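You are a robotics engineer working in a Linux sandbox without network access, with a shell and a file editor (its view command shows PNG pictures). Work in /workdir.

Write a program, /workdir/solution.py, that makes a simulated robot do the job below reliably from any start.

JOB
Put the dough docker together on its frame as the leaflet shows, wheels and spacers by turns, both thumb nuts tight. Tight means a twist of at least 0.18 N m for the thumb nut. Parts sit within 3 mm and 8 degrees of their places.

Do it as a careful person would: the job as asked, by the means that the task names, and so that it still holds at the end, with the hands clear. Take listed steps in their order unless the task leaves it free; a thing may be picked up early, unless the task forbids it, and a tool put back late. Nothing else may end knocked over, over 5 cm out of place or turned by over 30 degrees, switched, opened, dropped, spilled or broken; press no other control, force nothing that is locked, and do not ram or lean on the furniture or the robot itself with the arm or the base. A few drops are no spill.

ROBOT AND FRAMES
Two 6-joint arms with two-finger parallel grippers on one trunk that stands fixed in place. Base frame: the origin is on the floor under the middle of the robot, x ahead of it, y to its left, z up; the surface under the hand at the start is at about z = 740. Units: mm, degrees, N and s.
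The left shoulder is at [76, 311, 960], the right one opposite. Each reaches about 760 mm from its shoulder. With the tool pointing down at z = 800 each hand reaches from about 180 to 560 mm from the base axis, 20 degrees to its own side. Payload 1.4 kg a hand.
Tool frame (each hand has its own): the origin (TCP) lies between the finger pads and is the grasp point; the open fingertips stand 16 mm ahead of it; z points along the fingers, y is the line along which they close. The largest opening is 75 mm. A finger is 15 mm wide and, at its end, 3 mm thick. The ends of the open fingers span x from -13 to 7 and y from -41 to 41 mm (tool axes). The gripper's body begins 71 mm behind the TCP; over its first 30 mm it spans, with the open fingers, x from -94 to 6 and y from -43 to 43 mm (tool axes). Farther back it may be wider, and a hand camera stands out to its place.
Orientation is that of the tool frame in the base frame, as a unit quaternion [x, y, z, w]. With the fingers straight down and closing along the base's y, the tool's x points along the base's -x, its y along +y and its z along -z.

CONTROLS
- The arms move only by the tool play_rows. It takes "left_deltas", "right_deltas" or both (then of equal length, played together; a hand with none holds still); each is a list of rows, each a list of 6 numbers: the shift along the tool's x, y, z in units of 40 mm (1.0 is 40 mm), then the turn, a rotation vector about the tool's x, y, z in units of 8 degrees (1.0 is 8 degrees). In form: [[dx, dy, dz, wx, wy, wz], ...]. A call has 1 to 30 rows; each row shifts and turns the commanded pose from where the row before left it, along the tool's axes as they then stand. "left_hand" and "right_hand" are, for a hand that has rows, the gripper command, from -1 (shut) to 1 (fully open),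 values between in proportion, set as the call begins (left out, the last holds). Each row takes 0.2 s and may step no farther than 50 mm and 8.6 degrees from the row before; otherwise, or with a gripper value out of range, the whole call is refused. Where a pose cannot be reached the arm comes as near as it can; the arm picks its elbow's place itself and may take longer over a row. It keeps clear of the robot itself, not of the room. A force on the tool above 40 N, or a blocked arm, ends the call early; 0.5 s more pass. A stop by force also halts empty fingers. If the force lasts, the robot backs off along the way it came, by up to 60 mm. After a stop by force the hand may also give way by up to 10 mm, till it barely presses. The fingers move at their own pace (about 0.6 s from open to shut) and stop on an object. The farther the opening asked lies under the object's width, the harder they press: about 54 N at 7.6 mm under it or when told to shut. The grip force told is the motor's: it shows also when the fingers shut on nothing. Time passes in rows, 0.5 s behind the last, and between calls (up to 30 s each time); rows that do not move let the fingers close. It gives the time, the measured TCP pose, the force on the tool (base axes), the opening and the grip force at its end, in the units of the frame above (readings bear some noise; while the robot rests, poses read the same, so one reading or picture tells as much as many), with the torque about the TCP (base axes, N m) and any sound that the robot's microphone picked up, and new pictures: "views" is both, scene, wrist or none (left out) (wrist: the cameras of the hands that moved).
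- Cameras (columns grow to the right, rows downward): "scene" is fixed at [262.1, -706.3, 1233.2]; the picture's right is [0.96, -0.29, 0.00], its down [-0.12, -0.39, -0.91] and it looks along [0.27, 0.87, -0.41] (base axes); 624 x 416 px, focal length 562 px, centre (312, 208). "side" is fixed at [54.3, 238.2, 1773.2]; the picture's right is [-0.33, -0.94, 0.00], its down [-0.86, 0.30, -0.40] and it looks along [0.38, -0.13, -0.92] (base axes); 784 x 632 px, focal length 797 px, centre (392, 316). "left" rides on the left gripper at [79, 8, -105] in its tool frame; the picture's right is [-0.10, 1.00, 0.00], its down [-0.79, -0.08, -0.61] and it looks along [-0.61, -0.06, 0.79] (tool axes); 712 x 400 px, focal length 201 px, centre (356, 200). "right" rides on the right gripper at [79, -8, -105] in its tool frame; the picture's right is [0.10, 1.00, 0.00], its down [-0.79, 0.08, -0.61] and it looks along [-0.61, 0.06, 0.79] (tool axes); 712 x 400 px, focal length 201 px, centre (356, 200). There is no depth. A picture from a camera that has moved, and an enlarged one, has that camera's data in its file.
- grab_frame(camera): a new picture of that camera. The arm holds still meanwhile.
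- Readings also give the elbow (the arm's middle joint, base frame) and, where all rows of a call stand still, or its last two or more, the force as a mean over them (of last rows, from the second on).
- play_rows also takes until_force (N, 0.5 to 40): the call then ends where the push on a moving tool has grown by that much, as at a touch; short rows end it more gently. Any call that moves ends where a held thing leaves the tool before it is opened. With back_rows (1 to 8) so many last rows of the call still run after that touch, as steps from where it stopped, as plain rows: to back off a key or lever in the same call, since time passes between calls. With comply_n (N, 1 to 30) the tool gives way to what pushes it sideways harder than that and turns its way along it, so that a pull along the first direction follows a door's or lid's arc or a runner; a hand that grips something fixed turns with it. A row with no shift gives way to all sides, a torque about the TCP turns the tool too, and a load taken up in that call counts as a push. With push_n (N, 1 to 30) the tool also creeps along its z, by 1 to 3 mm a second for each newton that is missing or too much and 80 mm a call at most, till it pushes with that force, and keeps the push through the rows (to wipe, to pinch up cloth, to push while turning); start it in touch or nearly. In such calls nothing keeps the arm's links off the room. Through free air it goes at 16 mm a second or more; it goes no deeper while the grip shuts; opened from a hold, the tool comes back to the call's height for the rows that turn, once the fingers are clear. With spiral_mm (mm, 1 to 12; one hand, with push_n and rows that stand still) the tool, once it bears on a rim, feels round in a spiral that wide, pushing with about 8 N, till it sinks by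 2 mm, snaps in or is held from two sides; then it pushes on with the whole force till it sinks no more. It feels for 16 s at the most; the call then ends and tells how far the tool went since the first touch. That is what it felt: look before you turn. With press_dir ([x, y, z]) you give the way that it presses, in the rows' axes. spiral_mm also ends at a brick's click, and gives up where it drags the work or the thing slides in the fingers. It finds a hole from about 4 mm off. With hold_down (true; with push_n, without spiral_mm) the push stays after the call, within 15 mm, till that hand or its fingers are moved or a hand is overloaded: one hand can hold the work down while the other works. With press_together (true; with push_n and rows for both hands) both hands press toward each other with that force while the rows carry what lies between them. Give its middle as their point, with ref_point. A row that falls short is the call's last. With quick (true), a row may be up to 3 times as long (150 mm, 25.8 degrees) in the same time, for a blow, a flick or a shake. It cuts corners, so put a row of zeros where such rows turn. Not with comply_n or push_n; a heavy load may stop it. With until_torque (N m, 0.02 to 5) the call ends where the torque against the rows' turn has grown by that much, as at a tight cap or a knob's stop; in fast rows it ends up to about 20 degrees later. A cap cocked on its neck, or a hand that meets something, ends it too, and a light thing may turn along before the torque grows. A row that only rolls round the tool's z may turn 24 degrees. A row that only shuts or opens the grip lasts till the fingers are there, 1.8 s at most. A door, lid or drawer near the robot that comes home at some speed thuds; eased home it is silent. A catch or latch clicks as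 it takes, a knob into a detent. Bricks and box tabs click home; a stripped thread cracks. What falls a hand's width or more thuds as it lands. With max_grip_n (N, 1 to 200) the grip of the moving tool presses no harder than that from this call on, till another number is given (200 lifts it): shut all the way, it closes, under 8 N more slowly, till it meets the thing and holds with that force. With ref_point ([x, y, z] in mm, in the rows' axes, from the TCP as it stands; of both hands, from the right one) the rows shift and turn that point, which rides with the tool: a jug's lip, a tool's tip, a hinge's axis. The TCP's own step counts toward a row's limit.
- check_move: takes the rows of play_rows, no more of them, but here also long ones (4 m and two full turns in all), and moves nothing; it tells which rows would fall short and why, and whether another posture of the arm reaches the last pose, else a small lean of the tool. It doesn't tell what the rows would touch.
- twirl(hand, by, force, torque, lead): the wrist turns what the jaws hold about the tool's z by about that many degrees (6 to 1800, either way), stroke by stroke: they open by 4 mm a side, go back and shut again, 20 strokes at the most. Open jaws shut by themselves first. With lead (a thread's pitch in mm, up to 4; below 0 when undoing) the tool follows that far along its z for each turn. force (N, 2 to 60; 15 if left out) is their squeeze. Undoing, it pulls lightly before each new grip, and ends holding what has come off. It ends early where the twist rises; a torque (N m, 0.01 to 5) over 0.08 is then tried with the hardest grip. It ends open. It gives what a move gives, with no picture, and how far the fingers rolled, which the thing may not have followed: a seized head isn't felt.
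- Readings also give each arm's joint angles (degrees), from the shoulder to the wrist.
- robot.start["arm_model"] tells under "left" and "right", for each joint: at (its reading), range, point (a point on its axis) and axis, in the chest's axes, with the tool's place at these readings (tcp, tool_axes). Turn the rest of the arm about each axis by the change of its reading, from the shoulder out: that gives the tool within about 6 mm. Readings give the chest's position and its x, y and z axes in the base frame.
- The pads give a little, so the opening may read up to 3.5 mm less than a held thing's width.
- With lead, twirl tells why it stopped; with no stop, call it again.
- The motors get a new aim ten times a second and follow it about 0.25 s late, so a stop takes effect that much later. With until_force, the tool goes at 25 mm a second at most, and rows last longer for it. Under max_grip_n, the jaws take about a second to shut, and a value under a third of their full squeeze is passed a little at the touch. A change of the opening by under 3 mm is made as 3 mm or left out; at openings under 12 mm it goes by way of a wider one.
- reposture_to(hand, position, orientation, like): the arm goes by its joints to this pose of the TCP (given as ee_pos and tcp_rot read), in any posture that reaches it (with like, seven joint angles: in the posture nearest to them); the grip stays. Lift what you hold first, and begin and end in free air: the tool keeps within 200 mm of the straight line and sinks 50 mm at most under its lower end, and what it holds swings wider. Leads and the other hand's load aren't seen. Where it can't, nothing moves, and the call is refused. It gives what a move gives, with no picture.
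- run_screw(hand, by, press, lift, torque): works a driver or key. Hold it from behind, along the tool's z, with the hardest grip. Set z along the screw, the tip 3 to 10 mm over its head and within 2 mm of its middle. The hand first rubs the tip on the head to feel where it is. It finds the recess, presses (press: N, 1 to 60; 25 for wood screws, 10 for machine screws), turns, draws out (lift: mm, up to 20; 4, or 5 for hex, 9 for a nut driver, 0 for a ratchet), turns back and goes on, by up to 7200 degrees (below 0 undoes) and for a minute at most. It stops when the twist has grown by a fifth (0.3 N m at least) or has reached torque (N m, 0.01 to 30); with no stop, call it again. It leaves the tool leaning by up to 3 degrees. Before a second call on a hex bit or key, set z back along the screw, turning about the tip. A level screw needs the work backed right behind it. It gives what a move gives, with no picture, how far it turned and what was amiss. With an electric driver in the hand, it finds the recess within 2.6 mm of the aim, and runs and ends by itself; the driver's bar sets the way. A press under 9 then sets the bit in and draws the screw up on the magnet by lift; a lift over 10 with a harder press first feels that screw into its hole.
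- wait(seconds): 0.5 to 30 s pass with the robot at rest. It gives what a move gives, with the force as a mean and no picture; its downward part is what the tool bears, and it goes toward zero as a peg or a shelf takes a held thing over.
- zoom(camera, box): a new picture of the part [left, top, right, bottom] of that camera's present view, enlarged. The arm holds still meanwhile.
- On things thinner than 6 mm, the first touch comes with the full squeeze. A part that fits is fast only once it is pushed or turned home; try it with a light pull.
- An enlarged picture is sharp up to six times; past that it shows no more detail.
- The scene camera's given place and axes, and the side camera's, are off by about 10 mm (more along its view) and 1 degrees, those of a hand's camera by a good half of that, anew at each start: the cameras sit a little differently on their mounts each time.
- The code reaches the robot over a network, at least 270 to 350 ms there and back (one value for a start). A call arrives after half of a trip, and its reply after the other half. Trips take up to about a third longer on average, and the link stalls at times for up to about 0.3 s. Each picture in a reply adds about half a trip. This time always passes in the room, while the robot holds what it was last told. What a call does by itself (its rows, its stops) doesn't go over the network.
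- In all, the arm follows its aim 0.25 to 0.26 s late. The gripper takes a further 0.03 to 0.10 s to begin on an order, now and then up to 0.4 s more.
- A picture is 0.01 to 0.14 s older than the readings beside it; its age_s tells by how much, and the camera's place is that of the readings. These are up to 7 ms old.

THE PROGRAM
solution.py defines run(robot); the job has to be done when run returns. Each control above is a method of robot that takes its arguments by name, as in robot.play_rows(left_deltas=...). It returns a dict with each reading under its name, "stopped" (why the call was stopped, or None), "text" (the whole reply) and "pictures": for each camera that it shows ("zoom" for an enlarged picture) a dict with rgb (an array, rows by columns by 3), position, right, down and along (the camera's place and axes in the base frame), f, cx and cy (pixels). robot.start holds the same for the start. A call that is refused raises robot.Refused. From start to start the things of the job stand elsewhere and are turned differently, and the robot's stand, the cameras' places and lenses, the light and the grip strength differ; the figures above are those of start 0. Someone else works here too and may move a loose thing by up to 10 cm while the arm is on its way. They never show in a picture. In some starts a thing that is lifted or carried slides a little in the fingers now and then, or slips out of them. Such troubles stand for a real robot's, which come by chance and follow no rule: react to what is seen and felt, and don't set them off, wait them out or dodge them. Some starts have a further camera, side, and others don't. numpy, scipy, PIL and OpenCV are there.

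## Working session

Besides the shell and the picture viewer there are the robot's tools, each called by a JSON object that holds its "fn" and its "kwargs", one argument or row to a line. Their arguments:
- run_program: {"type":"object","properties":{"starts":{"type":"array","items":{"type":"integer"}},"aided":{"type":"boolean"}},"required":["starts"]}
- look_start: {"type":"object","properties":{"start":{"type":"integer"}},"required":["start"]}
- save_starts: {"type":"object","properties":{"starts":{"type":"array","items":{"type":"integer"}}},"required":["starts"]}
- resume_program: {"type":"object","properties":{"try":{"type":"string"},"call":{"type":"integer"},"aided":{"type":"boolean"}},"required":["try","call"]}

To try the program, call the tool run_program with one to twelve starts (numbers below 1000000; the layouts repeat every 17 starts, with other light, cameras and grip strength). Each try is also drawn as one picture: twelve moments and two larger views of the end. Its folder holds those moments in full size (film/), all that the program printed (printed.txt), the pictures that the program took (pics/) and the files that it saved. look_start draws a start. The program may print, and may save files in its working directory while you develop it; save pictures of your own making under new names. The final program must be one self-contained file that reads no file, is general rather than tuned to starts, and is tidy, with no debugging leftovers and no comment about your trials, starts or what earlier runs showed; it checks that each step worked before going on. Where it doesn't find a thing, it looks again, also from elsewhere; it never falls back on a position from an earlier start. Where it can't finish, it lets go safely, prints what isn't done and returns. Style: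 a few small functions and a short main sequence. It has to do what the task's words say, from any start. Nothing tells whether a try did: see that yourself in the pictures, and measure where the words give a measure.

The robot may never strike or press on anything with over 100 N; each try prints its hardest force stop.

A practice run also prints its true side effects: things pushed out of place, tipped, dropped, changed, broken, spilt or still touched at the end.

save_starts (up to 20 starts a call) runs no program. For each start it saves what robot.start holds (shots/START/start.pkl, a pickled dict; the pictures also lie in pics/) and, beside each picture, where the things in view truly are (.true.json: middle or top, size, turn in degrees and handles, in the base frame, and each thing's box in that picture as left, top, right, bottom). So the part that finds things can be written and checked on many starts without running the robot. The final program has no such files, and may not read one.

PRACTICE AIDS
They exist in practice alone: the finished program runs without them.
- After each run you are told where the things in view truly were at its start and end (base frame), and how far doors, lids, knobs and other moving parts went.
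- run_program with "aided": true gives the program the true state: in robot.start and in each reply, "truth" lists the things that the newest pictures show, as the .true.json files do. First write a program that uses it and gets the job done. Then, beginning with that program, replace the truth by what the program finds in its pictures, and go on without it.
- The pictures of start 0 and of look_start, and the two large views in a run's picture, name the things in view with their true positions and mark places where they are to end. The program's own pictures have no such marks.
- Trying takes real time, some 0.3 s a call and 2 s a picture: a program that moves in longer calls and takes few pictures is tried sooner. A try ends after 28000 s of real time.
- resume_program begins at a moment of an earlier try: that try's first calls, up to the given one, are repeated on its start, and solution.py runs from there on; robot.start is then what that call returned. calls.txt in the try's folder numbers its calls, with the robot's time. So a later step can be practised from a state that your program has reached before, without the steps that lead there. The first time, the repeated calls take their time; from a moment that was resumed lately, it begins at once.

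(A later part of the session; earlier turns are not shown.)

```bash
cd /workdir; cat src/c_models.py src/d_arm.py
```

```text
# ---------------------------------------------------------------- outlines of the things, as seen from an eye

LEANING = pose(rot(30 * DEG * Y))


def nest_outline(eye):
    rows = []
    for s in (-1, 1):
        x, tone = (40.3 * s, LIGHT) if s * eye[0] > 40 else (39.4 * s, WOOD)
        rows.append(line([x, -70, 0], [x, 70, 0], s * X, tone))
        y, tone = (71.0 * s, LIGHT) if s * eye[1] > 71 else (70.8 * s, WOOD)
        rows.append(line([-39, y, 0], [39, y, 0], s * Y, tone))
        rows.append(line([13.3 * s, -39, 0], [13.3 * s, 39, 0], s * X, STEEL))
        rows.append(line([-13, 39.9 * s, 0], [13, 39.9 * s, 0], s * Y, STEEL))
    return np.vstack(rows + [post_outline(eye), flanks([0, ROD_Y, 4], [0, ROD_Y, 92], 3.98, eye, ANY)])


def post_outline(eye):
    edges = box([-4, POST_Y - 4, 2], [4, POST_Y + 4, 86], eye, ANY)
    return edges[abs(edges[:, 5]) > 0.9]


def stud_outline(eye, y):
    foot = circle([0, y, STUD_TOP - 12.4], 3.98, ANY, 32)
    return np.vstack([circle([0, y, STUD_TOP], 3, ANY, 24), flanks([0, y, 97], [0, y, 105], 3.98, eye, ANY, 0.8),
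                      foot[(unit(eye - foot[:, :3]) * foot[:, 6:9]).sum(1) > 0.2]])


def frame_outline(eye):
    return np.vstack([nest_outline(eye), stud_outline(eye, ROD_Y), stud_outline(eye, POST_Y)])


def board_outline(eye):
    return box([-94, -99, -9], [94, 99, 0], eye, WOOD, ANY, 4)


def leaflet_outline(eye):
    """It leans back from its lower edge."""
    up = LEANING[:3, 2]
    return np.vstack([line(-210 * Y, 210 * Y, -up, LIGHT, 4), line(297 * up - 210 * Y, 297 * up + 210 * Y, up, ANY, 12)]
                     + [line(s * 210 * Y, s * 210 * Y + 297 * up, s * Y, ANY, 6) for s in (-1, 1)])


def finger_outline(opening):
    rows = []
    for s in (-1, 1):
        def place(x, thickness, z):
            return x, s * (opening / 2 + thickness), z
        rows += [line(place(5.06, 0.8, 13.6), place(5.06, 2.2, 13.6), X + Z, DARK, 0.3),
                 line(place(5.0, 3.49, 10), place(5.29, 7.62, -13.7), s * Y, DARK, 1.5),
                 line(place(5.29, 7.62, -13.7), place(5.6, 16.34, -35), s * Y, DARK, 1.5),
                 line(place(-7.86, 0, 13.17), place(-40.66, 1.47, -25), -s * Y, DARK, 2)]
    return np.vstack(rows)


def bore(centre, radius, half, eye, tone):
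    """The mouth of a hole on the face that is turned to the eye, if there is one."""
    return circle(centre + np.sign(eye[2]) * half * Z, radius, tone, 32)[:32 * (abs(eye[2]) > half + 8)]


def wheel_outline(eye):
    spikes = []
    for out in rot(np.outer(range(10), 36 * DEG * Z)) @ X:
        view = unit(25.89 * out - eye)
        side = unit(np.cross(view, out))
        end = np.cross(side, view)
        tip = 25.89 * out + 1.77 * end
        spikes += [flanks(18.5 * out, 25.89 * out, (3.17, 1.77), eye, LIGHT, 1.4),
                   line(tip - 0.3 * side, tip + 0.3 * side, end, LIGHT)]
    return np.vstack([clear_of([Solid((17, 6))], np.vstack(spikes), eye), drum(17, 6, eye, LIGHT, 90),
                      bore(0, 4.45, 6, eye, DARK)])


def spacer_outline(eye):
    return np.vstack([drum(9.47, 6.02, eye, GREEN, 64), flanks(-5.3 * Z, 5.3 * Z, 9.47, eye, GREEN, 0.9),
                      bore(0, 4.47, 6.02, eye, DARK)])


def nut_outline(eye):
    """The knob is centred on the origin, with the brass boss below it."""
    lobes = 13.95 - 0.77 * np.maximum(0, np.cos(np.arange(96) * 30 * DEG) + 0.06)
    knob, rim = drum(lobes, 5.5, eye, DARK, 96, 0.93), circle(0, lobes, DARK, 96)[:, :3]
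    sideways = angle_about(Z, -eye, rim - eye)
    sides = [line(p - 4.5 * Z, p + 4.5 * Z, unit(p), DARK, 0.9) for p in rim[[sideways.argmin(), sideways.argmax()]]]
    boss = np.vstack([drum(8, 9.53, eye, WOOD), flanks(-9.53 * Z, -5.5 * Z, 8, eye, WOOD, 0.5)])
    boss = boss[boss[:, 2] < 0]
    return np.vstack([knob[knob[:, 9:].any(1)], *sides[:2 * (norm(eye[:2]) > 20 + abs(eye[2]) / 3)],
                      bore(0, 4.24, 5.5, eye, DARK) if eye[2] > 0 else bore(0, 4.24, 9.53, eye, ANY),
                      clear_of([Solid((13.3, 5.3))], boss, eye) if eye[2] > -5.5 else boss])


def plate_outline(eye):
    half = np.array([12.25, 38.25, 1.75])
    return np.vstack([rounded(box(-half, half, eye, ANY, step=1.7), 0.75, eye)]
                     + [bore(y * Y, 4.7, 2.45, eye, ANY) for y in (ROD_Y, POST_Y)])


def handle_outline(eye):
    """The tube lies along z, the grip along x."""
    half, along = np.array([6.52, 6.52, 42.5]), pose(rot(90 * DEG * Y))
    tube = rounded(box(-half, half, eye, GREEN, step=2.3), 2.6, eye)
    own = at(inv(along), eye)
    end = drum(6.1, 113.4, own, GREEN, 32)
    end = end[end[:, 9:].any(1)]
    grip = np.vstack([flanks(17.9 * Z, 34.1 * Z, (7.75, 11.3), own, GREEN, 2.3),
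                      flanks(34.1 * Z, 113.4 * Z, 11.3, own, GREEN, 2.3), rounded(end[end[:, 2] > 0], 5.2, own)])
    mouth = [line(R @ [4.5, -4, 0], R @ [4.5, 4, 0], R @ X, DARK, 1.6) for R in rot(np.outer(range(4), 90 * DEG * Z))]
    mouth = moved(np.vstack(mouth), pose(p=np.sign(eye[2]) * 45.1 * Z))[:20 * (abs(eye[2]) > 70)]
    return np.vstack([clear_of([Solid((11.3, 48), along @ pose(p=60 * Z))], tube, eye),
                      clear_of([Solid(half + 1)], moved(grip, along), eye), mouth])


# ---------------------------------------------------------------- an arm

JOINTS = [0, 1, 3, 4, 5, 6]
ELBOW_LEAST = 29 * DEG      # the arm is all but straight there
CROSSING = 892.0            # the height above which the hands cross the bench
FRICTION = np.array([0.14, 0.36, 0.16, 0.14, 0.15, 0.16]) * DEG      # how far each joint trails its aim


# Sections of a finger from its tip to its root: place along z, far edge, thickness.
FINGER = [(13.5, -8, 3.2), (-14, -31, 7.6), (-25, -41, 12), (-35, -54, 16.4), (-65, -94, 30)]


def hand_blocks(opening):
    """The fingers and the gripper's body in the tool's axes, as blocks of eight corners."""
    blocks = [corners(pose(p=[-44, 0, -86]), [50, 43, 17]), corners(pose(p=[-44, 0, -170]), [28, 28, 67])]
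    for s in (-1, 1):
        cuts = [[(x, s * (opening / 2 + y), z) for x in (far, 5.3) for y in (0, thick)] for z, far, thick in FINGER]
        blocks += [a + b for a, b in zip(cuts, cuts[1:])]
    return np.array(blocks)


@cache
def hand_points(opening):
    """Points all over the hand and its camera, with the margin that each is to keep from things."""
    blocks = hand_blocks(opening)
    camera = [corners(pose(p=[79, 0, -105]), [13, 21, 13]), corners(pose(p=[25, 0, -112]), [40, 8, 6])]
    points = np.vstack([skin(blocks[0], 12), skin(blocks[1], 22)] + [skin(b, 9) for b in [*blocks[2:], *camera]])
    points = points[np.unique(np.round(points / (5, 3, 5)), axis=0, return_index=True)[1]]
    return points, np.interp(points[:, 2], [-70, -20, 5], [2.5, 0.5, -1.5])


def in_plane(v, out):
    """Vectors in an arm's upright plane, as complex numbers: height + outwards * i."""
    return v[..., 2] + 1j * (v * out).sum(-1)


class Arm:
    """One arm with its camera. Poses are true ones: the readings corrected by the calibration."""

    def __init__(self, robot, side):
        self.robot, self.side = robot, side
        start, model = robot.start, robot.start['arm_model'][side]
        chest = pose(np.array(start['chest axes']).T, start['chest position'])
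        self.zero = np.array(model['at'])[JOINTS] * DEG
        self.limits = np.array(model['range'])[JOINTS].T * DEG
        self.points = apply(chest, np.array(model['point'])[JOINTS])
        self.axes = unit(np.array(model['axis'])[JOINTS] @ chest[:3, :3].T)
        self.home = chest @ pose(Rotation.from_matrix(np.array(model['tool_axes']).T).as_matrix(), model['tcp'])
        self.base, self.out = self.points[0] * [1, 1, 0], np.cross(self.axes[1], Z)
        wrist = self.points[4] + (self.points[5] - self.points[4]) @ self.axes[4] * self.axes[4]
        bends = in_plane(np.vstack([self.points[1:4], wrist]) - self.base, self.out)
        self.wrist, self.shoulder, self.links = at(inv(self.home), wrist), bends[0], np.diff(bends)
        self.offsets, self.lead, self.sag = np.zeros((3, 6))
        self.take(start)
        self.target, self.aim = self.angles(self.read_pose), self.read_pose
        self.lens = Picture(start['pictures'][side])
        self.mount = self.nominal_mount = inv(self.read_pose) @ self.lens.read_pose

    def take(self, reply):
        self.read_pose = pose(Rotation.from_quat(reply[self.side + '_tcp_rot']).as_matrix(),
                              reply[self.side + '_ee_pos'])
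        self.opening, self.reply = reply[self.side + '_grip_width'], reply

    # kinematics

    def forward(self, q):
        """The tool's pose at these joint angles."""
        T, turns = np.eye(4), rot((q - self.zero)[..., None] * self.axes)
        for k, point in enumerate(self.points):
            T = T @ pose(turns[..., k, :, :], point - turns[..., k, :, :] @ point)
        return T @ self.home

    def stretch(self, goal):
        """For tool poses: the way outwards, the last link's direction, and the span of upper arm and forearm."""
        wrist = at(goal, self.wrist) - self.base
        out = unit(wrist * [1, 1, 0])
        way = np.exp(1j * np.angle(in_plane(goal[..., :3, 2], out)))
        return out, way, in_plane(wrist, out) - abs(self.links[2]) * way - self.shoulder

    @property
    def longest(self):
        return abs(self.links[0] + self.links[1] * np.exp(1j * (ELBOW_LEAST + self.offsets[2] - self.zero[2])))

    def slack(self, goal):
        """How much farther than these true poses the arm could reach."""
        return self.longest - abs(self.stretch(goal)[2])

    def angles(self, goal, longest=np.inf):
        """The joint angles for tool poses, or for the nearest ones with a span no longer than this."""
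        out, way, span = self.stretch(goal)
        upper, fore, _ = abs(self.links)
        span = span * np.minimum(1, longest / abs(span))
        cos = (upper ** 2 + abs(span) ** 2 - fore ** 2) / (2 * upper * abs(span))
        elbow = upper * span / abs(span) * np.exp(-1j * np.arccos(np.clip(cos, -1, 1)))
        pitches = np.angle(np.stack([elbow, span - elbow, way], -1) / self.links)
        swivel = (bearing(out) - bearing(self.out))[..., None] * self.axes[0, 2]
        arm = rot(swivel * self.axes[0]) @ rot(pitches[..., 2:] * self.axes[1])
        rest = np.swapaxes(arm, -1, -2) @ goal[..., :3, :3] @ self.home[:3, :3].T
        yaw = angle_about(self.axes[4], self.axes[5], rest @ self.axes[5])
        roll = angle_about(self.axes[5], self.axes[4] @ rest, self.axes[4])
        turns = np.concatenate([swivel, np.diff(pitches, prepend=0), np.stack([yaw, roll], -1)], -1)
        middle = self.limits.mean(0)
        return middle + wrap(self.zero + turns - middle)

    def room(self, goal):
        """How far the joints stay from their limits at these true poses; below zero is out of reach."""
        q = self.angles(goal) - self.offsets
        joints = np.minimum(q - self.limits[0], self.limits[1] - q).min(-1)
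        return np.minimum(joints, (2.5 + self.slack(goal) / 2) * DEG)

    def azimuth(self, point):
        return bearing(point - self.base)

    @property
    def pose(self):
        return self.forward(self.angles(self.read_pose) + self.offsets)

    @property
    def goal(self):
        return self.forward(self.target + self.offsets)

    @property
    def miss(self):
        return (self.pose - self.goal)[:3, 3]

    # motion

    def command(self, rows, opening=None, **options):
        if opening is not None:
            options[self.side + '_hand'] = float(np.clip(opening / 37.5 - 1, -1, 1))
        self.take(self.robot.play_rows(**{self.side + '_deltas': np.round(rows, 6).tolist()}, **options))
        stopped = self.reply['stopped'] or 'out of reach' in self.reply['text'] and 'out of reach'
        if stopped:
            self.target, self.aim = self.angles(self.read_pose), self.read_pose
            if 'until_torque' not in options:
                raise Trouble(f'the {self.side} arm was stopped: {stopped}')
        return not stopped

    def play(self, path, free=True, **options):
        """Goes through these true poses, a row each, aiming off for friction and sag; tells whether all ran.

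        After a free move, what it fell short by is taken into the sag.
        """
        aims, angles = [self.aim], self.angles(np.asarray(path), self.longest) - self.offsets
        for q in np.clip(angles, self.limits[0] + 2 * DEG, self.limits[1] - 2 * DEG):
            self.lead = np.clip(self.lead + 3 * (q - self.target), -FRICTION, FRICTION)
            self.target, T = q, self.forward(q + self.lead)
            aims += list(between(aims[-1], pose(rot(self.sag[3:]) @ T[:3, :3], T[:3, 3] + self.sag[:3]), 48, 8.4))
        aims, self.aim = np.array(aims), aims[-1]
        rows = twist(inv(aims[:-1]) @ aims[1:]) / np.repeat([40, 8 * DEG], 3)
        JOINTLOG(self, self.angles(aims), free)
        if not all(self.command(rows[first:first + 30], **options) for first in range(0, len(rows), 30)):
            return False
        JOINTLOG(self)
        if free:
            short = np.r_[-self.miss, rotvec(self.goal[:3, :3] @ self.pose[:3, :3].T)]
            most = np.repeat([6, DEG], 3)
            self.sag += np.clip(0.2 * norm(self.miss), 0.3, 0.8) * np.clip(short, -most, most)
            self.sag = np.clip(self.sag, -2 * most, 2 * most)
        return True

    def move(self, *goals, mm=30, deg=6, **options):
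        """Goes straight through the goals, in rows of about that size."""
        path = [self.goal]
        for goal in goals:
            path += list(between(path[-1], goal, mm, deg))
        return self.play(path[1:], **options)

    def settle(self, within=1.0, tries=4):
        """Makes up for what is left of the way."""
        for _ in range(tries):
            if norm(self.miss) > within:
                self.move(self.goal)

    def arc(self, start, goal):
        """Poses along the straight line of the joint angles."""
        a, b = self.angles(np.array([start, goal]), self.longest)
        return self.forward(np.linspace(a, b, int(2 + abs(b - a).max() / (15 * DEG))))

    def swing(self, goal, **options):
        return self.move(*self.arc(self.goal, goal)[1:], mm=38, deg=7, **options)

    def raised(self, T, by):
        """This much higher, and as much nearer to the robot as the arm's reach demands."""
        T = shifted(T, max(by, 0) * Z)
        for _ in range(50):
            if self.slack(T) > 0:
                break
            T = shifted(T, 4 * unit((self.base - T[:3, 3]) * [1, 1, 0]))
        return T

    def travel(self, goal, load=np.zeros((1, 3)), opening=None):
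        """Goes up, across above the frame's studs and down to the goal; load is points that ride along."""
        points = np.vstack([hand_points(75)[0], load])

        def clear(T):
            return self.raised(T, CROSSING - apply(T, points)[:, 2].min())

        start = self.goal
        if norm((goal - start)[:2, 3]) < 12 and norm(twist(inv(start) @ goal)[3:]) < 6 * DEG:
            marks = []
        else:
            marks = [self.raised(start, min(40, (clear(start) - start)[2, 3]))]
            marks += [clear(T) for T in self.arc(clear(start), clear(goal))]
        self.move(*marks, goal, mm=36, deg=7, opening=opening)

    def grip(self, opening, rows=3, **options):
        self.command(np.zeros((rows, 6)), opening, **options)

    # seeing

    @property
    def camera(self):
        return self.pose @ self.mount

    def look(self, points=None, with_hand=False):
        """A picture, enlarged on these points, with the camera's true pose; it waits for the arm to rest."""
        box = np.r_[0, 0, self.lens.size]
        if points is not None:
            pixels = np.clip(self.lens.project(apply(inv(self.camera), points)), 0, self.lens.size)
            size = self.lens.size * np.clip((np.ptp(pixels, axis=0) / self.lens.size).max(), 1 / 6, 1)
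            corner = np.clip((pixels.min(0) + pixels.max(0) - size) / 2, 0, self.lens.size - size)
            box = np.r_[corner, corner + size]
        for _ in range(4):
            picture = Picture(self.robot.zoom(camera=self.side, box=box.tolist())['pictures']['zoom'])
            before, self.read_pose = self.read_pose, picture.read_pose @ inv(self.nominal_mount)
            if norm(before[:3, 3] - self.read_pose[:3, 3]) < 1:
                break
        picture.joints, picture.pose = self.angles(self.read_pose), self.camera
        for piece in [] if with_hand else hand_blocks(self.opening):
            picture.hide(apply(inv(self.mount), piece))
        return picture
```

```bash
cd /workdir; cat src/e_calib.py src/f_kinds.py src/h_plan.py
```

```text
# ---------------------------------------------------------------- calibration

# Views of the nest: towards it and sideways (mm), height above it, heading and tilt (degrees).
CALIBRATION_VIEWS = [(-130, 0, 200, 0, 20), (-140, 90, 150, -35, 22), (-150, 0, 80, 0, 18), (-190, 0, 130, 0, 42),
                     (-140, -90, 150, 35, 22), (-80, -40, 170, 0, 24), (-130, 40, 120, 10, 35)]


def sight_nest(arm, nest, doubt):
    """A picture with the nest's pose in it, or None; doubt is how far off it may look (radians)."""
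    picture = arm.look(corners(shifted(nest, 10 * Z), np.array([45, 75, 25]) + 150 * doubt))
    T = slide(nest_outline, picture, inv(picture.pose) @ nest, picture.f * doubt)
    for reaches in ((20, 14, 9, 5), (9, 5, 3, 3)):
        T, share, information = fit(nest_outline, picture, T, [30, 30, 30, 0.2, 0.2, 0.2], reaches)
    return (arm, picture, T, information) if share > 0.6 else None


def sight_fingers(arm):
    """The tool's pose in the camera, from the outline of the open fingers; or None."""
    picture = arm.look(apply(arm.pose, [(x, y, z) for y in (-62, 62) for x, z in ((25, 20), (-25, -25))]), True)
    outline, nominal, fits = finger_outline(arm.opening), inv(arm.nominal_mount), []
    for depth in (0, -6, 6, -12, 12):
        T = shifted(nominal, depth * Z)
        T[:3, 3] = slide(lambda eye: outline, picture, T, 0.1 * picture.f)[:3, 3]
        fits.append(fit(lambda eye: outline, picture, T, np.repeat([8, 0.008], 3), (20, 14, 9, 5, 3, 3)))
    T, share, _ = max(fits, key=lambda result: result[1])
    DBG('fingers', [round(f[1], 2) for f in fits], twist(inv(arm.nominal_mount) @ inv(T))[:3])
    return T if share > 0.7 else None


def adjust(arms, nest, sightings, fingers):
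    """Finds the joint offsets, the cameras' mounts and the nest's place that agree best with all views."""
    slack = np.diag(np.repeat([0.7, 0.15 * DEG], 3) ** 2)
    scales = [np.linalg.cholesky(inv(inv(information) + slack)).T for *_, information in sightings]

    def unpack(x):
        place = shifted(nest @ pose(rot(x[2] * Z)), [x[0], x[1], 0])
        return place, {arm: (part[:6], arm.nominal_mount @ untwist(part[6:]))
                       for arm, part in zip(arms, x[3:].reshape(-1, 12))}

    def misfit(x):
        place, own = unpack(x)
        views = [scale @ twist(inv(arm.forward(picture.joints + own[arm][0]) @ own[arm][1] @ T) @ place)
                 for (arm, picture, T, _), scale in zip(sightings, scales)]
        tips = [twist(inv(T) @ inv(own[arm][1])) / np.repeat([0.15, 0.01], 3) for arm, T in fingers]
        return np.concatenate(views + tips + [x / spread])

    spread = np.r_[50, 50, 0.1, np.tile(np.repeat([0.02, 0.04, 5, 0.01], [1, 5, 3, 3]), len(arms))]
    result = least_squares(misfit, 0 * spread, x_scale=spread, loss='soft_l1', f_scale=2, max_nfev=15)
    place, own = unpack(result.x)
    for arm in arms:
        arm.offsets, arm.mount = own[arm]
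    DBG('calib', result.x[:3], [np.degrees(a.offsets) for a in arms], 'rms', result.fun[:6 * len(sightings)].std())
    return place


def calibrate(arms, nest):
    """Looks at the nest from several sides with each arm; returns its exact place."""
    sightings, fingers = [], []
    for arm in arms:
        azimuth = arm.azimuth(nest[:3, 3])
        own = []
        for ahead, aside, up, heading, tilt in CALIBRATION_VIEWS:
            spot = nest[:3, 3] + rot(azimuth * Z) @ [ahead, aside, up]
            arm.swing(pointing(spot, azimuth + heading * DEG, tilt * DEG), opening=75)
            if arm not in dict(fingers) and (T := sight_fingers(arm)) is not None:
                fingers.append((arm, T))
            if sighting := sight_nest(arm, nest, 0.05 if own else 0.17):
                own.append(sighting)
                if len(own) == 1:
                    nest = adjust(arms, nest, sightings + own, fingers)
        if len(own) < 4 or arm not in dict(fingers):
            raise Trouble(f'the {arm.side} arm could not be calibrated')
        sightings += own
        nest = adjust(arms, nest, sightings, fingers)
        park(arm)
    return nest


def park(arm):
    azimuth = np.sign(arm.base[1]) * 12 * DEG
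    arm.travel(pointing(arm.base + rot(azimuth * Z) @ [230, 0, 990], azimuth, 10 * DEG))


# ---------------------------------------------------------------- the kinds of things

PAD = np.array([-1.5, 0, 7])        # the middle of the fingers' pads, in the tool's axes
TILTS = (-28, -15, 0, 15, 25, 32, 38, 43, 47, 51)
ODD_TILTS = (60, 75, 90, 135, -50, -70, -90, -135)      # for parts that do not lie flat
ALL_ROUND = range(0, 360, 45)


@dataclass(eq=False)
class Kind:
    name: str
    count: int
    outline: object
    colour: tuple               # how much lighter, browner and greener than the table it is
    patch: float                # the radius of a patch of this colour
    solids: list
    guesses: np.ndarray         # ways in which it may be found lying at the origin
    turn: tuple                 # how far it may be turned from these, about its own axes
    spins: np.ndarray = None    # turns about its own axes that leave it the same
    holds: np.ndarray = None    # poses of the tool in its own axes
    rests: np.ndarray = None    # ways in which it may be set down at the origin
    play: np.ndarray = None     # ways in which it may have turned in its seat
    width: float = 0            # between the fingers
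    mouth: float = 0            # the height of its hole's lower end
    squeeze: float = 25

    def __post_init__(self):
        self.hull = np.vstack([solid.points() for solid in self.solids])
        self.radius, self.opening = norm(self.hull, axis=1).max(), self.width + 9


@dataclass(eq=False)
class Thing:
    kind: Kind
    pose: np.ndarray
    loose: bool = True

    @property
    def place(self):
        return self.pose[:3, 3]

    @property
    def solids(self):
        return [solid.placed(self.pose) for solid in self.kind.solids]

    @property
    def hull(self):
        return apply(self.pose, self.kind.hull)


def pinches(place, headings, tilts=TILTS):
    """Poses of the tool with a pad on either side of a place, the pads' lowest corners at its height."""
    heading, tilt = (a.ravel() * DEG for a in np.meshgrid(headings, tilts))
    pads = place + np.outer(6.5 * (abs(np.sin(tilt)) + abs(np.cos(tilt))), Z)
    return pointing(pads, heading, tilt) @ pose(p=-PAD)


def lying(height, yaws=(0,), roll=0):
    """Poses at this height over the origin, rolled about x and then turned about z (degrees)."""
    return pose(rot(np.outer(yaws, DEG * Z)) @ rot(roll * DEG * X), height * Z)


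NEST = Kind(
    'frame', 1, nest_outline, (0.2, 0.45, 0), 60, guesses=lying(NEST_HEIGHT, (0, -12, 12)), turn=(0.1, 0.1, 0.2),
    solids=[block(-9.5 * Z, (40, 71, 9.5)), block(-17 * Z, (12, 95, 2)),
            block((0, ROD_Y, 54), (4, 54)), block((0, POST_Y, 54), (4, 4, 54))])
BOARD = Kind(
    'board', 1, board_outline, (0.1, 0.5, 0), 100, guesses=lying(10, (0, -12, 12, -24, 24)), turn=(0.002, 0.002, 0.2),
    solids=[block(-5 * Z, (95, 100, 5)), block((58, -16, 16), (13, 6, 17)), block((55, 70, 9), (4, 4, 9)),
            block((-50, 26, 4), (21, 4, 5)), block((-50, 74, 4), (21, 4, 5))])
LEAFLET = Kind(
    'leaflet', 1, leaflet_outline, (0.5, 0, 0), 100, guesses=lying(0, (0, -6, 6)), turn=(0.003, 0.01, 0.1),
    solids=[block((1, 0, 149), (2, 210, 148)).placed(LEANING), block((150, 0, 20), (110, 210, 20))])
WHEEL = Kind(
    'wheel', 4, wheel_outline, (0.65, 0, 0), 20, [Solid((17, 6)), Solid((27.5, 2.5))],
    guesses=lying(6, (0, 12, 24)), turn=(0.05, 0.05, 0.3),
    spins=spins(10), holds=pinches(0.5 * Z, (0, -8, 8)), rests=lying(6, (0, 18)), play=spins(30)[:3],
    width=34, mouth=-6)
SPACER = Kind(
    'spacer', 3, spacer_outline, (-0.55, -0.1, 0.45), 10, [Solid((9.5, 6))],
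    guesses=np.vstack([lying(6), lying(9.5, range(0, 180, 30), 90)]), turn=(0.08, 0.08, 0.1), 
    spins=np.vstack([spins(24), spins(24) @ spins(2, X)[1]]),
    holds=pinches(-4.5 * Z, [0], TILTS + ODD_TILTS[:3]), rests=np.vstack([lying(6), lying(9.5, ALL_ROUND, 25)]), play=spins(1),
    width=19, mouth=-6)
NUT = Kind(
    'thumb nut', 2, nut_outline, (-1.1, 0, 0), 14, [Solid((14, 5.5)), block(-7.5 * Z, (8, 2))],
    guesses=np.vstack([lying(9.5, (0, 15, 30)), lying(14, ALL_ROUND, 50), lying(14, ALL_ROUND, 90),
                       lying(5.5, (0, 22), 180)]), turn=(0.2, 0.2, 0.3),
    spins=spins(8), holds=np.vstack([pinches(-6.5 * Z, (0, 15, 30)), pinches(-7.5 * Z, (0, 22), ODD_TILTS)]),
    play=spins(24)[:3], width=28, mouth=-9.5,
    rests=np.vstack([lying(9.5), lying(12, ALL_ROUND[::2], 24), lying(14, ALL_ROUND[::2], 90)]))
PLATE = Kind(
    'side plate', 1, plate_outline, (0.35, 0, 0), 20, [Solid((13, 39, 2.5))],
    guesses=lying(21.5, (0, -15, 15, -30, 30, -50, 50, -70, 70, 90)), turn=(0.03, 0.03, 0.2),
    spins=spins(2), holds=np.vstack([pinches(z * Z, [90], TILTS[2:]) for z in (-7, -2)]),
    rests=lying(2.5, range(0, 180, 30)), play=spins(120, X)[[0, 1, -1]], width=26, mouth=-2.5, squeeze=40)
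HANDLE = Kind(
    'handle', 1, handle_outline, (-0.55, -0.1, 0.5), 26,
    [Solid((9.1, 9.1, 44.5)), Solid((11.3, 55), pose(rot(90 * DEG * Y), 64 * X))],
    guesses=lying(14, range(0, 360, 20), 90) @ pose(p=-35 * X), turn=(0.1, 0.2, 0.1), spins=spins(2, X),
    holds=inv(lying(0, roll=90)) @ np.vstack([
        pinches((62, 0, -8.5), (0, 180), (0, 8, 16, -8, -16, -28, 25, 33, 40, 47)), pinches((0, -27, -7), (-90, 90))]),
    rests=lying(11.3, range(0, 360, 30), 90) @ pose(p=-45 * X), play=spins(1),
    width=22.6, mouth=-44.5, squeeze=45)
RACK = pose(p=(-49, 50, 12))        # where the board's two ribs bear the side plate
PARTS = [HANDLE, WHEEL, SPACER, NUT, PLATE]
ROUND = [WHEEL, SPACER, NUT]

# The leaflet's steps: each part and its seat in the nest's axes.
STEPS = [((WHEEL, SPACER)[k % 2], pose(p=(0, ROD_Y, 9 + 12 * k))) for k in range(7)] + [
    (HANDLE, pose(rot(-90 * DEG * Z), (0, POST_Y, 44.5))), (PLATE, pose(p=91 * Z)),
    (NUT, pose(p=(0, ROD_Y, 102.5))), (NUT, pose(p=(0, POST_Y, 102.5)))]


# ---------------------------------------------------------------- choosing an arm and a hold

DETOUR = 2.5        # what it costs to set a part down on the way and take it anew


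@dataclass
class Plan:
    cost: float
    thing: Thing
    arm: Arm
    spin: np.ndarray
    hold: np.ndarray
    rest: np.ndarray        # where the part is set down on the way, or None


def hand_costs(bench, arm, thing, tools, rise=20):
    """How awkward each of these poses of the tool is, and this far above it; infinite where it can't be had."""
    room = np.minimum(arm.room(tools), arm.room(shifted(tools, rise * Z)) + 1.5 * DEG)
    fits = (room > 2 * DEG) & (at(tools, arm.wrist)[..., 1] * np.sign(arm.base[1]) > -140)
    points, margins = hand_points(thing.kind.opening)
    costs = np.full(room.shape, np.inf)
    for index in np.array_split(np.argwhere(fits), 1 + fits.sum() // 40):
        index = tuple(index.T)
        clouds = apply(tools[index], points)
        near = [solid for solid in bench.solids(thing) if (solid.distance(tools[index][:, :3, 3]) < 260).any()]
        gap = np.minimum(clearance(near, clouds, margins), (clouds[..., 2] - TABLE - margins).min(-1))
        costs[index] = np.where(gap > 0, 8 * DEG / room[index] + 4 / (gap + 0.5), np.inf)
    return costs


def hold_costs(bench, thing, poses):
    """For each arm, pose of the thing on the table, spin and hold."""
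    tools = (poses[:, None] @ thing.kind.spins)[:, :, None] @ thing.kind.holds
    return np.array([hand_costs(bench, arm, thing, tools) for arm in bench.arms])


def seat_options(bench, kind, seat, step=12):
    """The part's seat in all the turns that will do, and how far the studs' tips lie above its mouth there."""
    turns = spins(360 // step) if kind in ROUND else kind.spins
    return bench.nest @ seat @ turns, STUD_TOP - seat[2, 3] - kind.mouth


def seat_costs(bench, thing, seat):
    """For each arm and hold. The camera has to see the part's mouth over the stud."""
    kind = thing.kind
    seats, depth = seat_options(bench, kind, seat, 24)
    gap = max(3, depth - 50) if kind in ROUND else 3
    tools = shifted(seats, gap * Z)[:, None] @ kind.holds
    costs = 2 * np.array([hand_costs(bench, arm, thing, tools, depth - gap + 10).min(0) for arm in bench.arms])
    if kind is HANDLE:
        return np.where((kind.holds[:, 0, 0] < -0.9) & (abs(kind.holds[:, 2, 1]) > 0.9), costs, np.inf)
    tilt = np.arcsin(-kind.holds[:, 2, 0]) / DEG
    return costs + np.square((tilt - 36) / 15) + (kind is PLATE) * (kind.holds[:, 2, 3] > 8)


def open_spots(bench, thing, count=4):
    """Places on the table, well apart, with the most room round them."""
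    grid = np.array([(x, y, TABLE) for x in range(300, 471, 20) for y in bench.nest[1, 3] + np.arange(-200, 421, 20)])
    room, spots = np.minimum(clearance(bench.solids(thing), grid[:, None] + 6 * Z), 110), []
    room -= abs(grid[:, 0] - 380) / 10 + abs(grid[:, 1]) / 20
    for _ in range(count):
        spots.append(grid[np.argmax(room)])
        room[norm(grid - spots[-1], axis=1) < 100] = -np.inf
    return np.array(spots)


def detours(bench, thing, seating):
    """For each arm and hold: what it costs to get on by way of the table, and where to set the part down."""
    kind = thing.kind
    rests = (pose(p=open_spots(bench, thing))[:, None] @ kind.rests).reshape(-1, 4, 4)
    room = clearance(bench.solids(thing), apply(rests, kind.hull))
    rests, room = rests[room > 8], room[room > 8]
    lies = np.array([pose(p=[*T[:2, 3], TABLE - kind.mouth]) if 0.7 < T[2, 2] < 0.99 else T for T in rests])
    put = hold_costs(bench, thing, shifted(rests, 2 * Z)).min(2)
    take, onward = hold_costs(bench, thing, lies).min(2), seating
    for _ in range(2):
        ways = put + ((take + onward[:, None]).min((0, 2)) + DETOUR + 12 / room + (lies != rests).any((1, 2)))[:, None]
        onward = np.minimum(seating, ways.min(1))
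    return ways.min(1), rests[ways.argmin(1)]


def plan(bench, thing, seat, aside=False):
    """The best way to take a part, to its seat or, with aside or if that is better, to a rest on the table."""
    kind = thing.kind
    taking = hold_costs(bench, thing, thing.pose[None])[:, 0]
    for tool in bench.failed:
        tools = thing.pose @ kind.spins[:, None] @ kind.holds
        taking += 3 * (norm(twist(inv(tool) @ tools) / np.repeat([25, 20 * DEG], 3), axis=-1) < 1)
    if clearance(bench.solids(thing), thing.hull + 9 * Z) < -2:
        taking += np.inf
    seating = seat_costs(bench, thing, seat)
    onward, rests = seating + (np.inf if aside else 0), None
    if np.isfinite(taking.min()) and (taking + onward[:, None]).min() > taking.min() + seating.min() + DETOUR + 2:
        by_table, rests = detours(bench, thing, seating)
        direct, onward = onward <= by_table, np.minimum(onward, by_table)
    costs = taking + onward[:, None]
    a, s, h = np.unravel_index(np.argmin(costs), costs.shape)
    rest = None if rests is None or direct[a, h] else rests[a, h]
    return Plan(costs[a, s, h], thing, bench.arms[a], kind.spins[s], kind.holds[h], rest)
```

```bash
cd /workdir; cat src/g_see.py
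```

```text
# ---------------------------------------------------------------- finding and measuring things

# Views of the bench: azimuth towards the arm's own side (degrees), reach and height (mm), tilt (degrees).
SURVEY_VIEWS = [(-25, 250, 1040, 22), (-12, 430, 1000, 24), (-12, 230, 1030, 0), (14, 330, 1020, 20),
                (-38, 430, 1000, 18), (-20, 480, 1040, 5)]


def below(T):
    return np.r_[T[:2, 3], TABLE]


def view_bench(arm, view):
    azimuth, reach, height, tilt = view
    azimuth *= np.sign(arm.base[1]) * DEG
    arm.travel(pointing(arm.base + rot(azimuth * Z) @ [reach, 0, height], azimuth, tilt * DEG), opening=75)
    return arm.look()


def patches(picture, kind, low, high):
    """Places on the table between two corners that stand out in the kind's colour, the clearest first."""
    step = 3.0
    grid = np.stack(np.meshgrid(*(np.arange(a, b, step) for a, b in zip(low, high)), [TABLE + 12]), -1)[:, :, 0]
    pixels = picture.project(apply(inv(picture.pose), grid))
    seen, colours = picture.shows(pixels), np.log(picture.sample(pixels) + 8) @ np.transpose([LIGHT, WOOD, GREEN])
    table = np.median(colours[seen & (colours[..., 1] <= np.median(colours[seen, 1]))], 0)
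    likeness = np.exp(-np.square((colours - table - kind.colour) / (0.55, 0.27, 0.25)).sum(-1))

    def mean(radius):
        total, weight = (ndimage.gaussian_filter(a * seen, radius / step) for a in (likeness, 1.0))
        return total / (weight + 0.05)

    score = (mean(0.55 * kind.patch) - mean(1.5 * kind.patch)) * seen
    peaks = (score == ndimage.maximum_filter(score, int(2.5 * kind.patch / step))) & (score > 0.1)
    return list(grid[peaks][np.argsort(-score[peaks])] - 12 * Z)


def match(picture, outline, guess, doubt, turn, screens=(), strict=False):
    """Fits an outline that may lie this far from the guess (mm, radians), behind these solids.

    Returns its pose and the share of it that was found; unless strict, edges of any tone count in the end.
    """
    screens = [solid.placed(inv(guess)) for solid in screens if solid.distance(guess[:3, 3]) < 150]

    def model(eye):
        return clear_of(screens, outline(eye), eye, (-90, 0))

    T = inv(picture.pose) @ guess
    shown, whole = model(inv(T)[:3, 3]), outline(inv(T)[:3, 3])
    if len(shown) < 12:
        return guess, 0.0
    middle = at(T, shown[:, :3].mean(0))
    T[:3, 3] = slide(model, picture, T, picture.f * doubt / max(middle[2], 0.5 * norm(middle)))[:3, 3]
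    sigma = np.r_[np.full(3, 0.6 * doubt), np.broadcast_to(turn, 3)]
    T, _, _ = fit(model, picture, T, sigma, (14, 9, 6))
    T, share, _ = fit(model if strict else lambda eye: toneless(model(eye)), picture, T, sigma, (5, 3, 3))
    return picture.pose @ T, share * min(1, len(shown) / len(whole) / 0.7)


def search(picture, outline, guesses, doubt, turn, screens):
    """Matches one guess after another until one fits well; returns the best pose and its share."""
    best, most = None, 0
    for guess in guesses:
        T, share = match(picture, outline, guess, doubt, turn, screens)
        if share > most + 0.03 or best is None:
            best, most = T, share
        if most > 0.85:
            break
    return best, most


def refine(picture, kind, T, doubt, screens, pivot, turns=spins(1)):
    """Searches near a pose: in these turns, then nearer and farther, then swung about a pivot."""
    guesses = [*T @ turns, *shifted(T, np.outer([-0.04, 0.04], (T - picture.pose)[:3, 3]))]
    guesses += [turned(T, angle * DEG * axis, pivot) for angle in (10, -10, 20, -20, 30, -30) for axis in T[:3, :3].T]
    return search(picture, lambda eye: toneless(kind.outline(eye)), guesses, doubt, (0.04, 0.04, 0.06), screens)


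def identify(picture, kind, spot, doubt, least, screens=(), last=None):
    """The pose of a thing that lies near a spot as it last did or in one of its usual ways.

    None if less than the least share of its outline is found.
    """
    guesses = [last] * (last is not None) + list(shifted(kind.guesses, spot))
    T, share = search(picture, kind.outline, guesses, doubt, kind.turn, screens)
    if kind in PARTS and 0.5 < share < 0.8:
        T, share = refine(picture, kind, T, 4, screens, T[:3, 3])
    DBG('  identify', kind.name, spot[:2], share, T[:3, 3])
    SHOW(picture, T, kind.outline, 'id_' + kind.name[:5])
    if share < least or abs(apply(T, kind.hull)[:, 2].min() - TABLE - 10) > 30 + doubt / 3:
        return None
    return T @ spins(2, X)[1] if kind in (WHEEL, SPACER, PLATE) and T[2, 2] < -0.3 else T


def close_up(arm, kind, T, doubt):
    return arm.look(np.vstack([apply(shifted(T, d), kind.hull) for d in corners(np.eye(4), (doubt + 3,) * 3)]))


def measure(arm, kind, T, doubt=4, screens=(), turns=spins(1)):
    """The pose of a part at the fingers that is close to where it is expected, in one of these turns."""
    picture = close_up(arm, kind, T, doubt)
    seen, share = refine(picture, kind, T, doubt, screens, at(arm.pose, PAD), turns)
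    DBG('  measure', kind.name, share, (seen - T)[:3, 3], np.degrees(twist(inv(T) @ seen)[3:]))
    SHOW(picture, seen, kind.outline, 'm_' + kind.name[:5])
    if share < 0.62:
        raise Trouble(f'the {kind.name} is not where it should be')
    return seen


def find_nest(arms):
    for view in SURVEY_VIEWS:
        for arm in arms:
            for spot in patches(view_bench(arm, view), NEST, (250, -350), (750, 350))[:3]:
                picture = arm.look(corners(pose(p=spot), (90, 130, 40)))
                if (T := identify(picture, NEST, spot, 50, 0.75)) is not None:
                    return pose(rot(bearing(T[:3, 0]) * Z), [*T[:2, 3], TABLE + NEST_HEIGHT])
            park(arm)
    raise Trouble('the frame was not found')


class Bench:
    """What is known of the things on the table."""

    def __init__(self, arms, nest):
        self.arms, self.nest, self.things = arms, nest, [Thing(NEST, nest, loose=False)]
        self.low, self.high = (225, nest[1, 3] - 295), nest[:2, 3] + (280, 510)
        self.bounds = [block(at(nest, (0, -710, 0)), (600, 400, 12)), block(at(nest, (0, 710, 0)), (600, 200, 600)),
                       block((0, 0, 500), (186, 700, 358))]       # the next job's tray, the wall, the robot
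        self.busy = self.load = None        # the arm at work, and what it holds
        self.failed = []                    # poses of the tool that did no good

    def of(self, kind):
        return [thing for thing in self.things if thing.kind is kind]

    def loose(self, kind):
        return [thing for thing in self.of(kind) if thing.loose]

    def solids(self, but=None):
        return self.bounds + [solid for thing in self.things if thing is not but for solid in thing.solids]

    def screens(self, but=None):
        """The solids that may stand in the way of a view."""
        return [solid for thing in self.things if thing is not but and thing.kind is not BOARD
                for solid in thing.solids]

    def use(self, arm):
        """Gets the other arm out of the way."""
        if self.busy not in (None, arm):
            park(self.busy)
        self.busy = arm

    def grounded(self, kind, T, way=Z, most=7):
        """The pose moved along the way, by the small error that would leave a thing in the air or in the table."""
        hull = apply(T, kind.hull)
        board = [solid for thing in self.of(BOARD) for solid in thing.solids if kind in PARTS]
        gap = min(hull[:, 2].min() - TABLE, clearance(board, hull))
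        return shifted(T, -np.clip(gap, -most, most) * way / way[2])

    def candidates(self, picture, kind):
        """Where a thing of this kind may lie, how far from there, and in what pose most likely."""
        if kind is LEAFLET:
            return [(at(self.nest, (200, 0, -NEST_HEIGHT)), 110, None)]
        for thing in self.things:
            for solid in thing.solids * (thing.kind is not BOARD):
                picture.hide(apply(inv(picture.pose), solid.points()))
        spots = patches(picture, kind, self.low, self.high)[:kind.count - len(self.of(kind)) + 2]
        racks = [board.pose @ RACK for board in self.of(BOARD) if kind is PLATE]
        return [(below(T), 15, T) for T in racks] + [(spot, 12 + 0.4 * kind.radius, None) for spot in spots]

    def survey(self, kinds):
        """Looks from one place after another until all things of these kinds are known; at first it is choosy."""
        rounds = [(SURVEY_VIEWS[:3], 0.8), (SURVEY_VIEWS[3:], 0.7)]
        for arm, view, least in [(arm, view, least) for views, least in rounds for arm in self.arms for view in views]:
            missing = [kind for kind in kinds if len(self.of(kind)) < kind.count]
            if not missing:
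                return
            self.use(arm)
            picture = view_bench(arm, view)
            DBG('view', arm.side, view, [k.name for k in missing])
            for kind in missing:
                for spot, doubt, likely in self.candidates(picture, kind):
                    if len(self.of(kind)) < kind.count:
                        self.inspect(arm, kind, spot, doubt, least, likely)

    def inspect(self, arm, kind, spot, doubt, least, likely):
        picture = arm.look(corners(pose(p=spot + 10 * Z), np.array([1, 1, 0.4]) * (kind.radius + doubt)))
        T = identify(picture, kind, spot, doubt, least, self.screens(), likely)
        if T is not None:
            T = self.grounded(kind, T, (picture.pose - T)[:3, 3], 40)
            if all(norm(T[:3, 3] - thing.place) > 17 for thing in self.of(kind) if thing.loose):
                self.things.append(Thing(kind, T, loose=kind in PARTS))

    def examine(self, thing):
        """Takes the nearer camera close to a thing and looks anew."""
        arm = min(self.arms, key=lambda arm: norm(thing.place - arm.base))
        azimuth, reach = arm.azimuth(thing.place), norm((thing.place - arm.base)[:2])
        self.use(arm)
        spot = arm.base + rot(azimuth * Z) @ [max(reach - 140, 200), 0, CROSSING + 30]
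        arm.travel(pointing(spot, azimuth, np.interp(reach, [300, 700], [0, 30]) * DEG), opening=75)
        self.revise(arm, thing)

    def revise(self, arm, thing):
        """Looks anew at a thing and its close neighbours, and returns its pose as this arm sees it."""
        picture = close_up(arm, thing.kind, thing.pose, 22)
        seen = identify(picture, thing.kind, below(thing.pose), 22, 0.66, self.screens(thing), thing.pose)
        if seen is None:
            self.things.remove(thing)
            raise Trouble(f'a {thing.kind.name} is no longer where it was')
        thing.pose = self.grounded(thing.kind, seen)
        for other in self.things:
            if other is not thing and (other.loose or other.kind is BOARD) and clearance(other.solids, thing.hull) < 30:
                T, share = match(close_up(arm, other.kind, other.pose, 14), other.kind.outline, other.pose, 14,
                                 np.minimum(other.kind.turn, 0.04), self.screens(other))
                DBG('  neighbour', other.kind.name, share, (T - other.pose)[:3, 3])
                if share > 0.5:
                    other.pose = self.grounded(other.kind, T)
        return seen
```

```bash
cd /workdir; cat stat.sh; ls runs | grep 027; for d in runs/027_*; do echo == $d; grep -E "SEATED|CAUGHT|TROUBLE|TIGHT|STOPPED" $d/log.txt | sed 's/ t [0-9.]*//' | tr '\n' ';' | cut -c1-900; echo; done
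```

```text
#!/bin/bash
# per part: sightings, pecks, shoulder tries
for f in runs/$1/log.txt; do echo -n "$(basename $(dirname $f)): "; awk '/^plan/{a=$3} /descent cost/{g=$5;h=$7;s=0;p=0;l=0;m=0} /  sight/{s++} /  peck/{p++} /  lower 1[0-9] /{l++} /  lower (2[0-9]|[3-9][0-9])[ .]/{if($3>0)m++} /TROUBLE/{printf "[T %s %s %s %s] ",$3,$4,$5,$6} /SEATED/{printf "%s%s g%d h%d s%d p%d l%d m%d | ",substr($2,1,2),a,g,h,s,p,l,m} END{print ""}' $f; done
027_start1
027_start12
027_start14
027_start15
027_start2
027_start3
027_start4
027_start6
027_start7
027_start8
== runs/027_start1
SEATED wheel;SEATED spacer;SEATED wheel;SEATED spacer;SEATED wheel;SEATED spacer;SEATED wheel;TROUBLE a handle is no longer where it was;SEATED handle;TROUBLE the side plate would not go on its stud;TROUBLE the side plate would not go on its stud;TROUBLE the side plate would not go on its stud;TROUBLE the side plate would not go on its stud;SEATED side plate;SEATED thumb nut;TIGHT 19 12.30 12.27;TROUBLE no thumb nut was found where a hand can take it;TROUBLE no thumb nut was found where a hand can take it;TROUBLE no thumb nut was found where a hand can take it;TROUBLE no thumb nut was found where a hand can take it;TROUBLE no thumb nut was found where a hand can take it;TROUBLE no thumb nut was found where a hand can take it;TROUBLE no thumb nut was found where a hand can take it;

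== runs/027_start12
SEATED wheel;SEATED spacer;SEATED wheel;SEATED spacer;TROUBLE the wheel is not to be seen in its place;SEATED wheel;SEATED spacer;SEATED wheel;SEATED handle;SEATED side plate;TROUBLE a thumb nut is no longer where it was;SEATED thumb nut;TIGHT 21 13.24 12.13;SEATED thumb nut;TIGHT 22 13.27 14.19;

== runs/027_start14
SEATED wheel;SEATED spacer;SEATED wheel;SEATED spacer;SEATED wheel;SEATED spacer;SEATED wheel;SEATED handle;SEATED side plate;SEATED thumb nut;TROUBLE the fingers slipped off the thumb nut;TROUBLE the thumb nut is not where it should be;TROUBLE the frame is not to be seen in its nest;TROUBLE the frame is not to be seen in its nest;TROUBLE the frame is not to be seen in its nest;TROUBLE the frame is not to be seen in its nest;TROUBLE the frame is not to be seen in its nest;

== runs/027_start15

== runs/027_start2
SEATED wheel;SEATED spacer;SEATED wheel;TROUBLE the spacer is not where it should be;TROUBLE a spacer is no longer where it was;SEATED spacer;SEATED wheel;SEATED spacer;SEATED wheel;SEATED handle;SEATED side plate;SEATED thumb nut;

== runs/027_start3
SEATED wheel;SEATED spacer;SEATED wheel;SEATED spacer;SEATED wheel;SEATED spacer;SEATED wheel;SEATED handle;  STOPPED play_rows stopped in row 3 (left hand): the held thing left the tool; the commanded pose is now the measured one;TROUBLE the left arm was stopped: stopped in row 3 (left hand): the held thing left the tool; the commanded pose is now the measured one;SEATED side plate;SEATED thumb nut;TIGHT 25 14.64 14.95;TROUBLE no thumb nut was found where a hand can take it;TROUBLE no thumb nut was found where a hand can take it;TROUBLE no thumb nut was found where a hand can take it;TROUBLE no thumb nut was found where a hand can take it;TROUBLE no thumb nut was found where a hand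 can take it;TROUBLE no thumb nut was found where a hand can take it;TROUBLE no thumb nut was found where a hand can take it;

== runs/027_start4
SEATED wheel;SEATED spacer;SEATED wheel;SEATED spacer;SEATED wheel;SEATED spacer;SEATED wheel;TROUBLE the handle is not where it should be;TROUBLE the handle is not where it should be;TROUBLE the handle is not to be seen in its place;TROUBLE no handle was found where a hand can take it;TROUBLE no handle was found where a hand can take it;TROUBLE no handle was found where a hand can take it;TROUBLE no handle was found where a hand can take it;

== runs/027_start6
TROUBLE the thumb nut is not where it should be;TROUBLE the thumb nut is not where it should be;TROUBLE the thumb nut is not where it should be;SEATED thumb nut;TIGHT 19 12.94 12.60;TROUBLE a thumb nut is no longer where it was;SEATED thumb nut;TIGHT 19 11.89 12.26;

== runs/027_start7
SEATED wheel;TROUBLE a spacer is no longer where it was;SEATED spacer;SEATED wheel;SEATED spacer;SEATED wheel;SEATED spacer;SEATED wheel;SEATED handle;TROUBLE the side plate is not where it should be;SEATED side plate;TROUBLE the thumb nut is not where it should be;SEATED thumb nut;TIGHT 23 14.37 14.37;TROUBLE the thumb nut is not where it should be;TROUBLE no thumb nut was found where a hand can take it;TROUBLE no thumb nut was found where a hand can take it;TROUBLE no thumb nut was found where a hand can take it;TROUBLE no thumb nut was found where a hand can take it;TROUBLE no thumb nut was found where a hand can take it;TROUBLE no thumb nut was found where a hand can take it;

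== runs/027_start8
SEATED wheel;SEATED spacer;SEATED wheel;SEATED spacer;SEATED wheel;SEATED spacer;SEATED wheel;  STOPPED play_rows stopped in row 22 (left hand): the held thing left the tool; the commanded pose is now the measured one;TROUBLE the left arm was stopped: stopped in row 22 (left hand): the held thing left the tool; the commanded pose is now the measured one;SEATED handle;SEATED side plate;SEATED thumb nut;TROUBLE the thumb nut does not sit on its stud;TROUBLE the thumb nut does not sit on its stud;TROUBLE the thumb nut does not sit on its stud;TIGHT 6 13.16 13.00;SEATED thumb nut;TIGHT 22 13.61 13.85;
```

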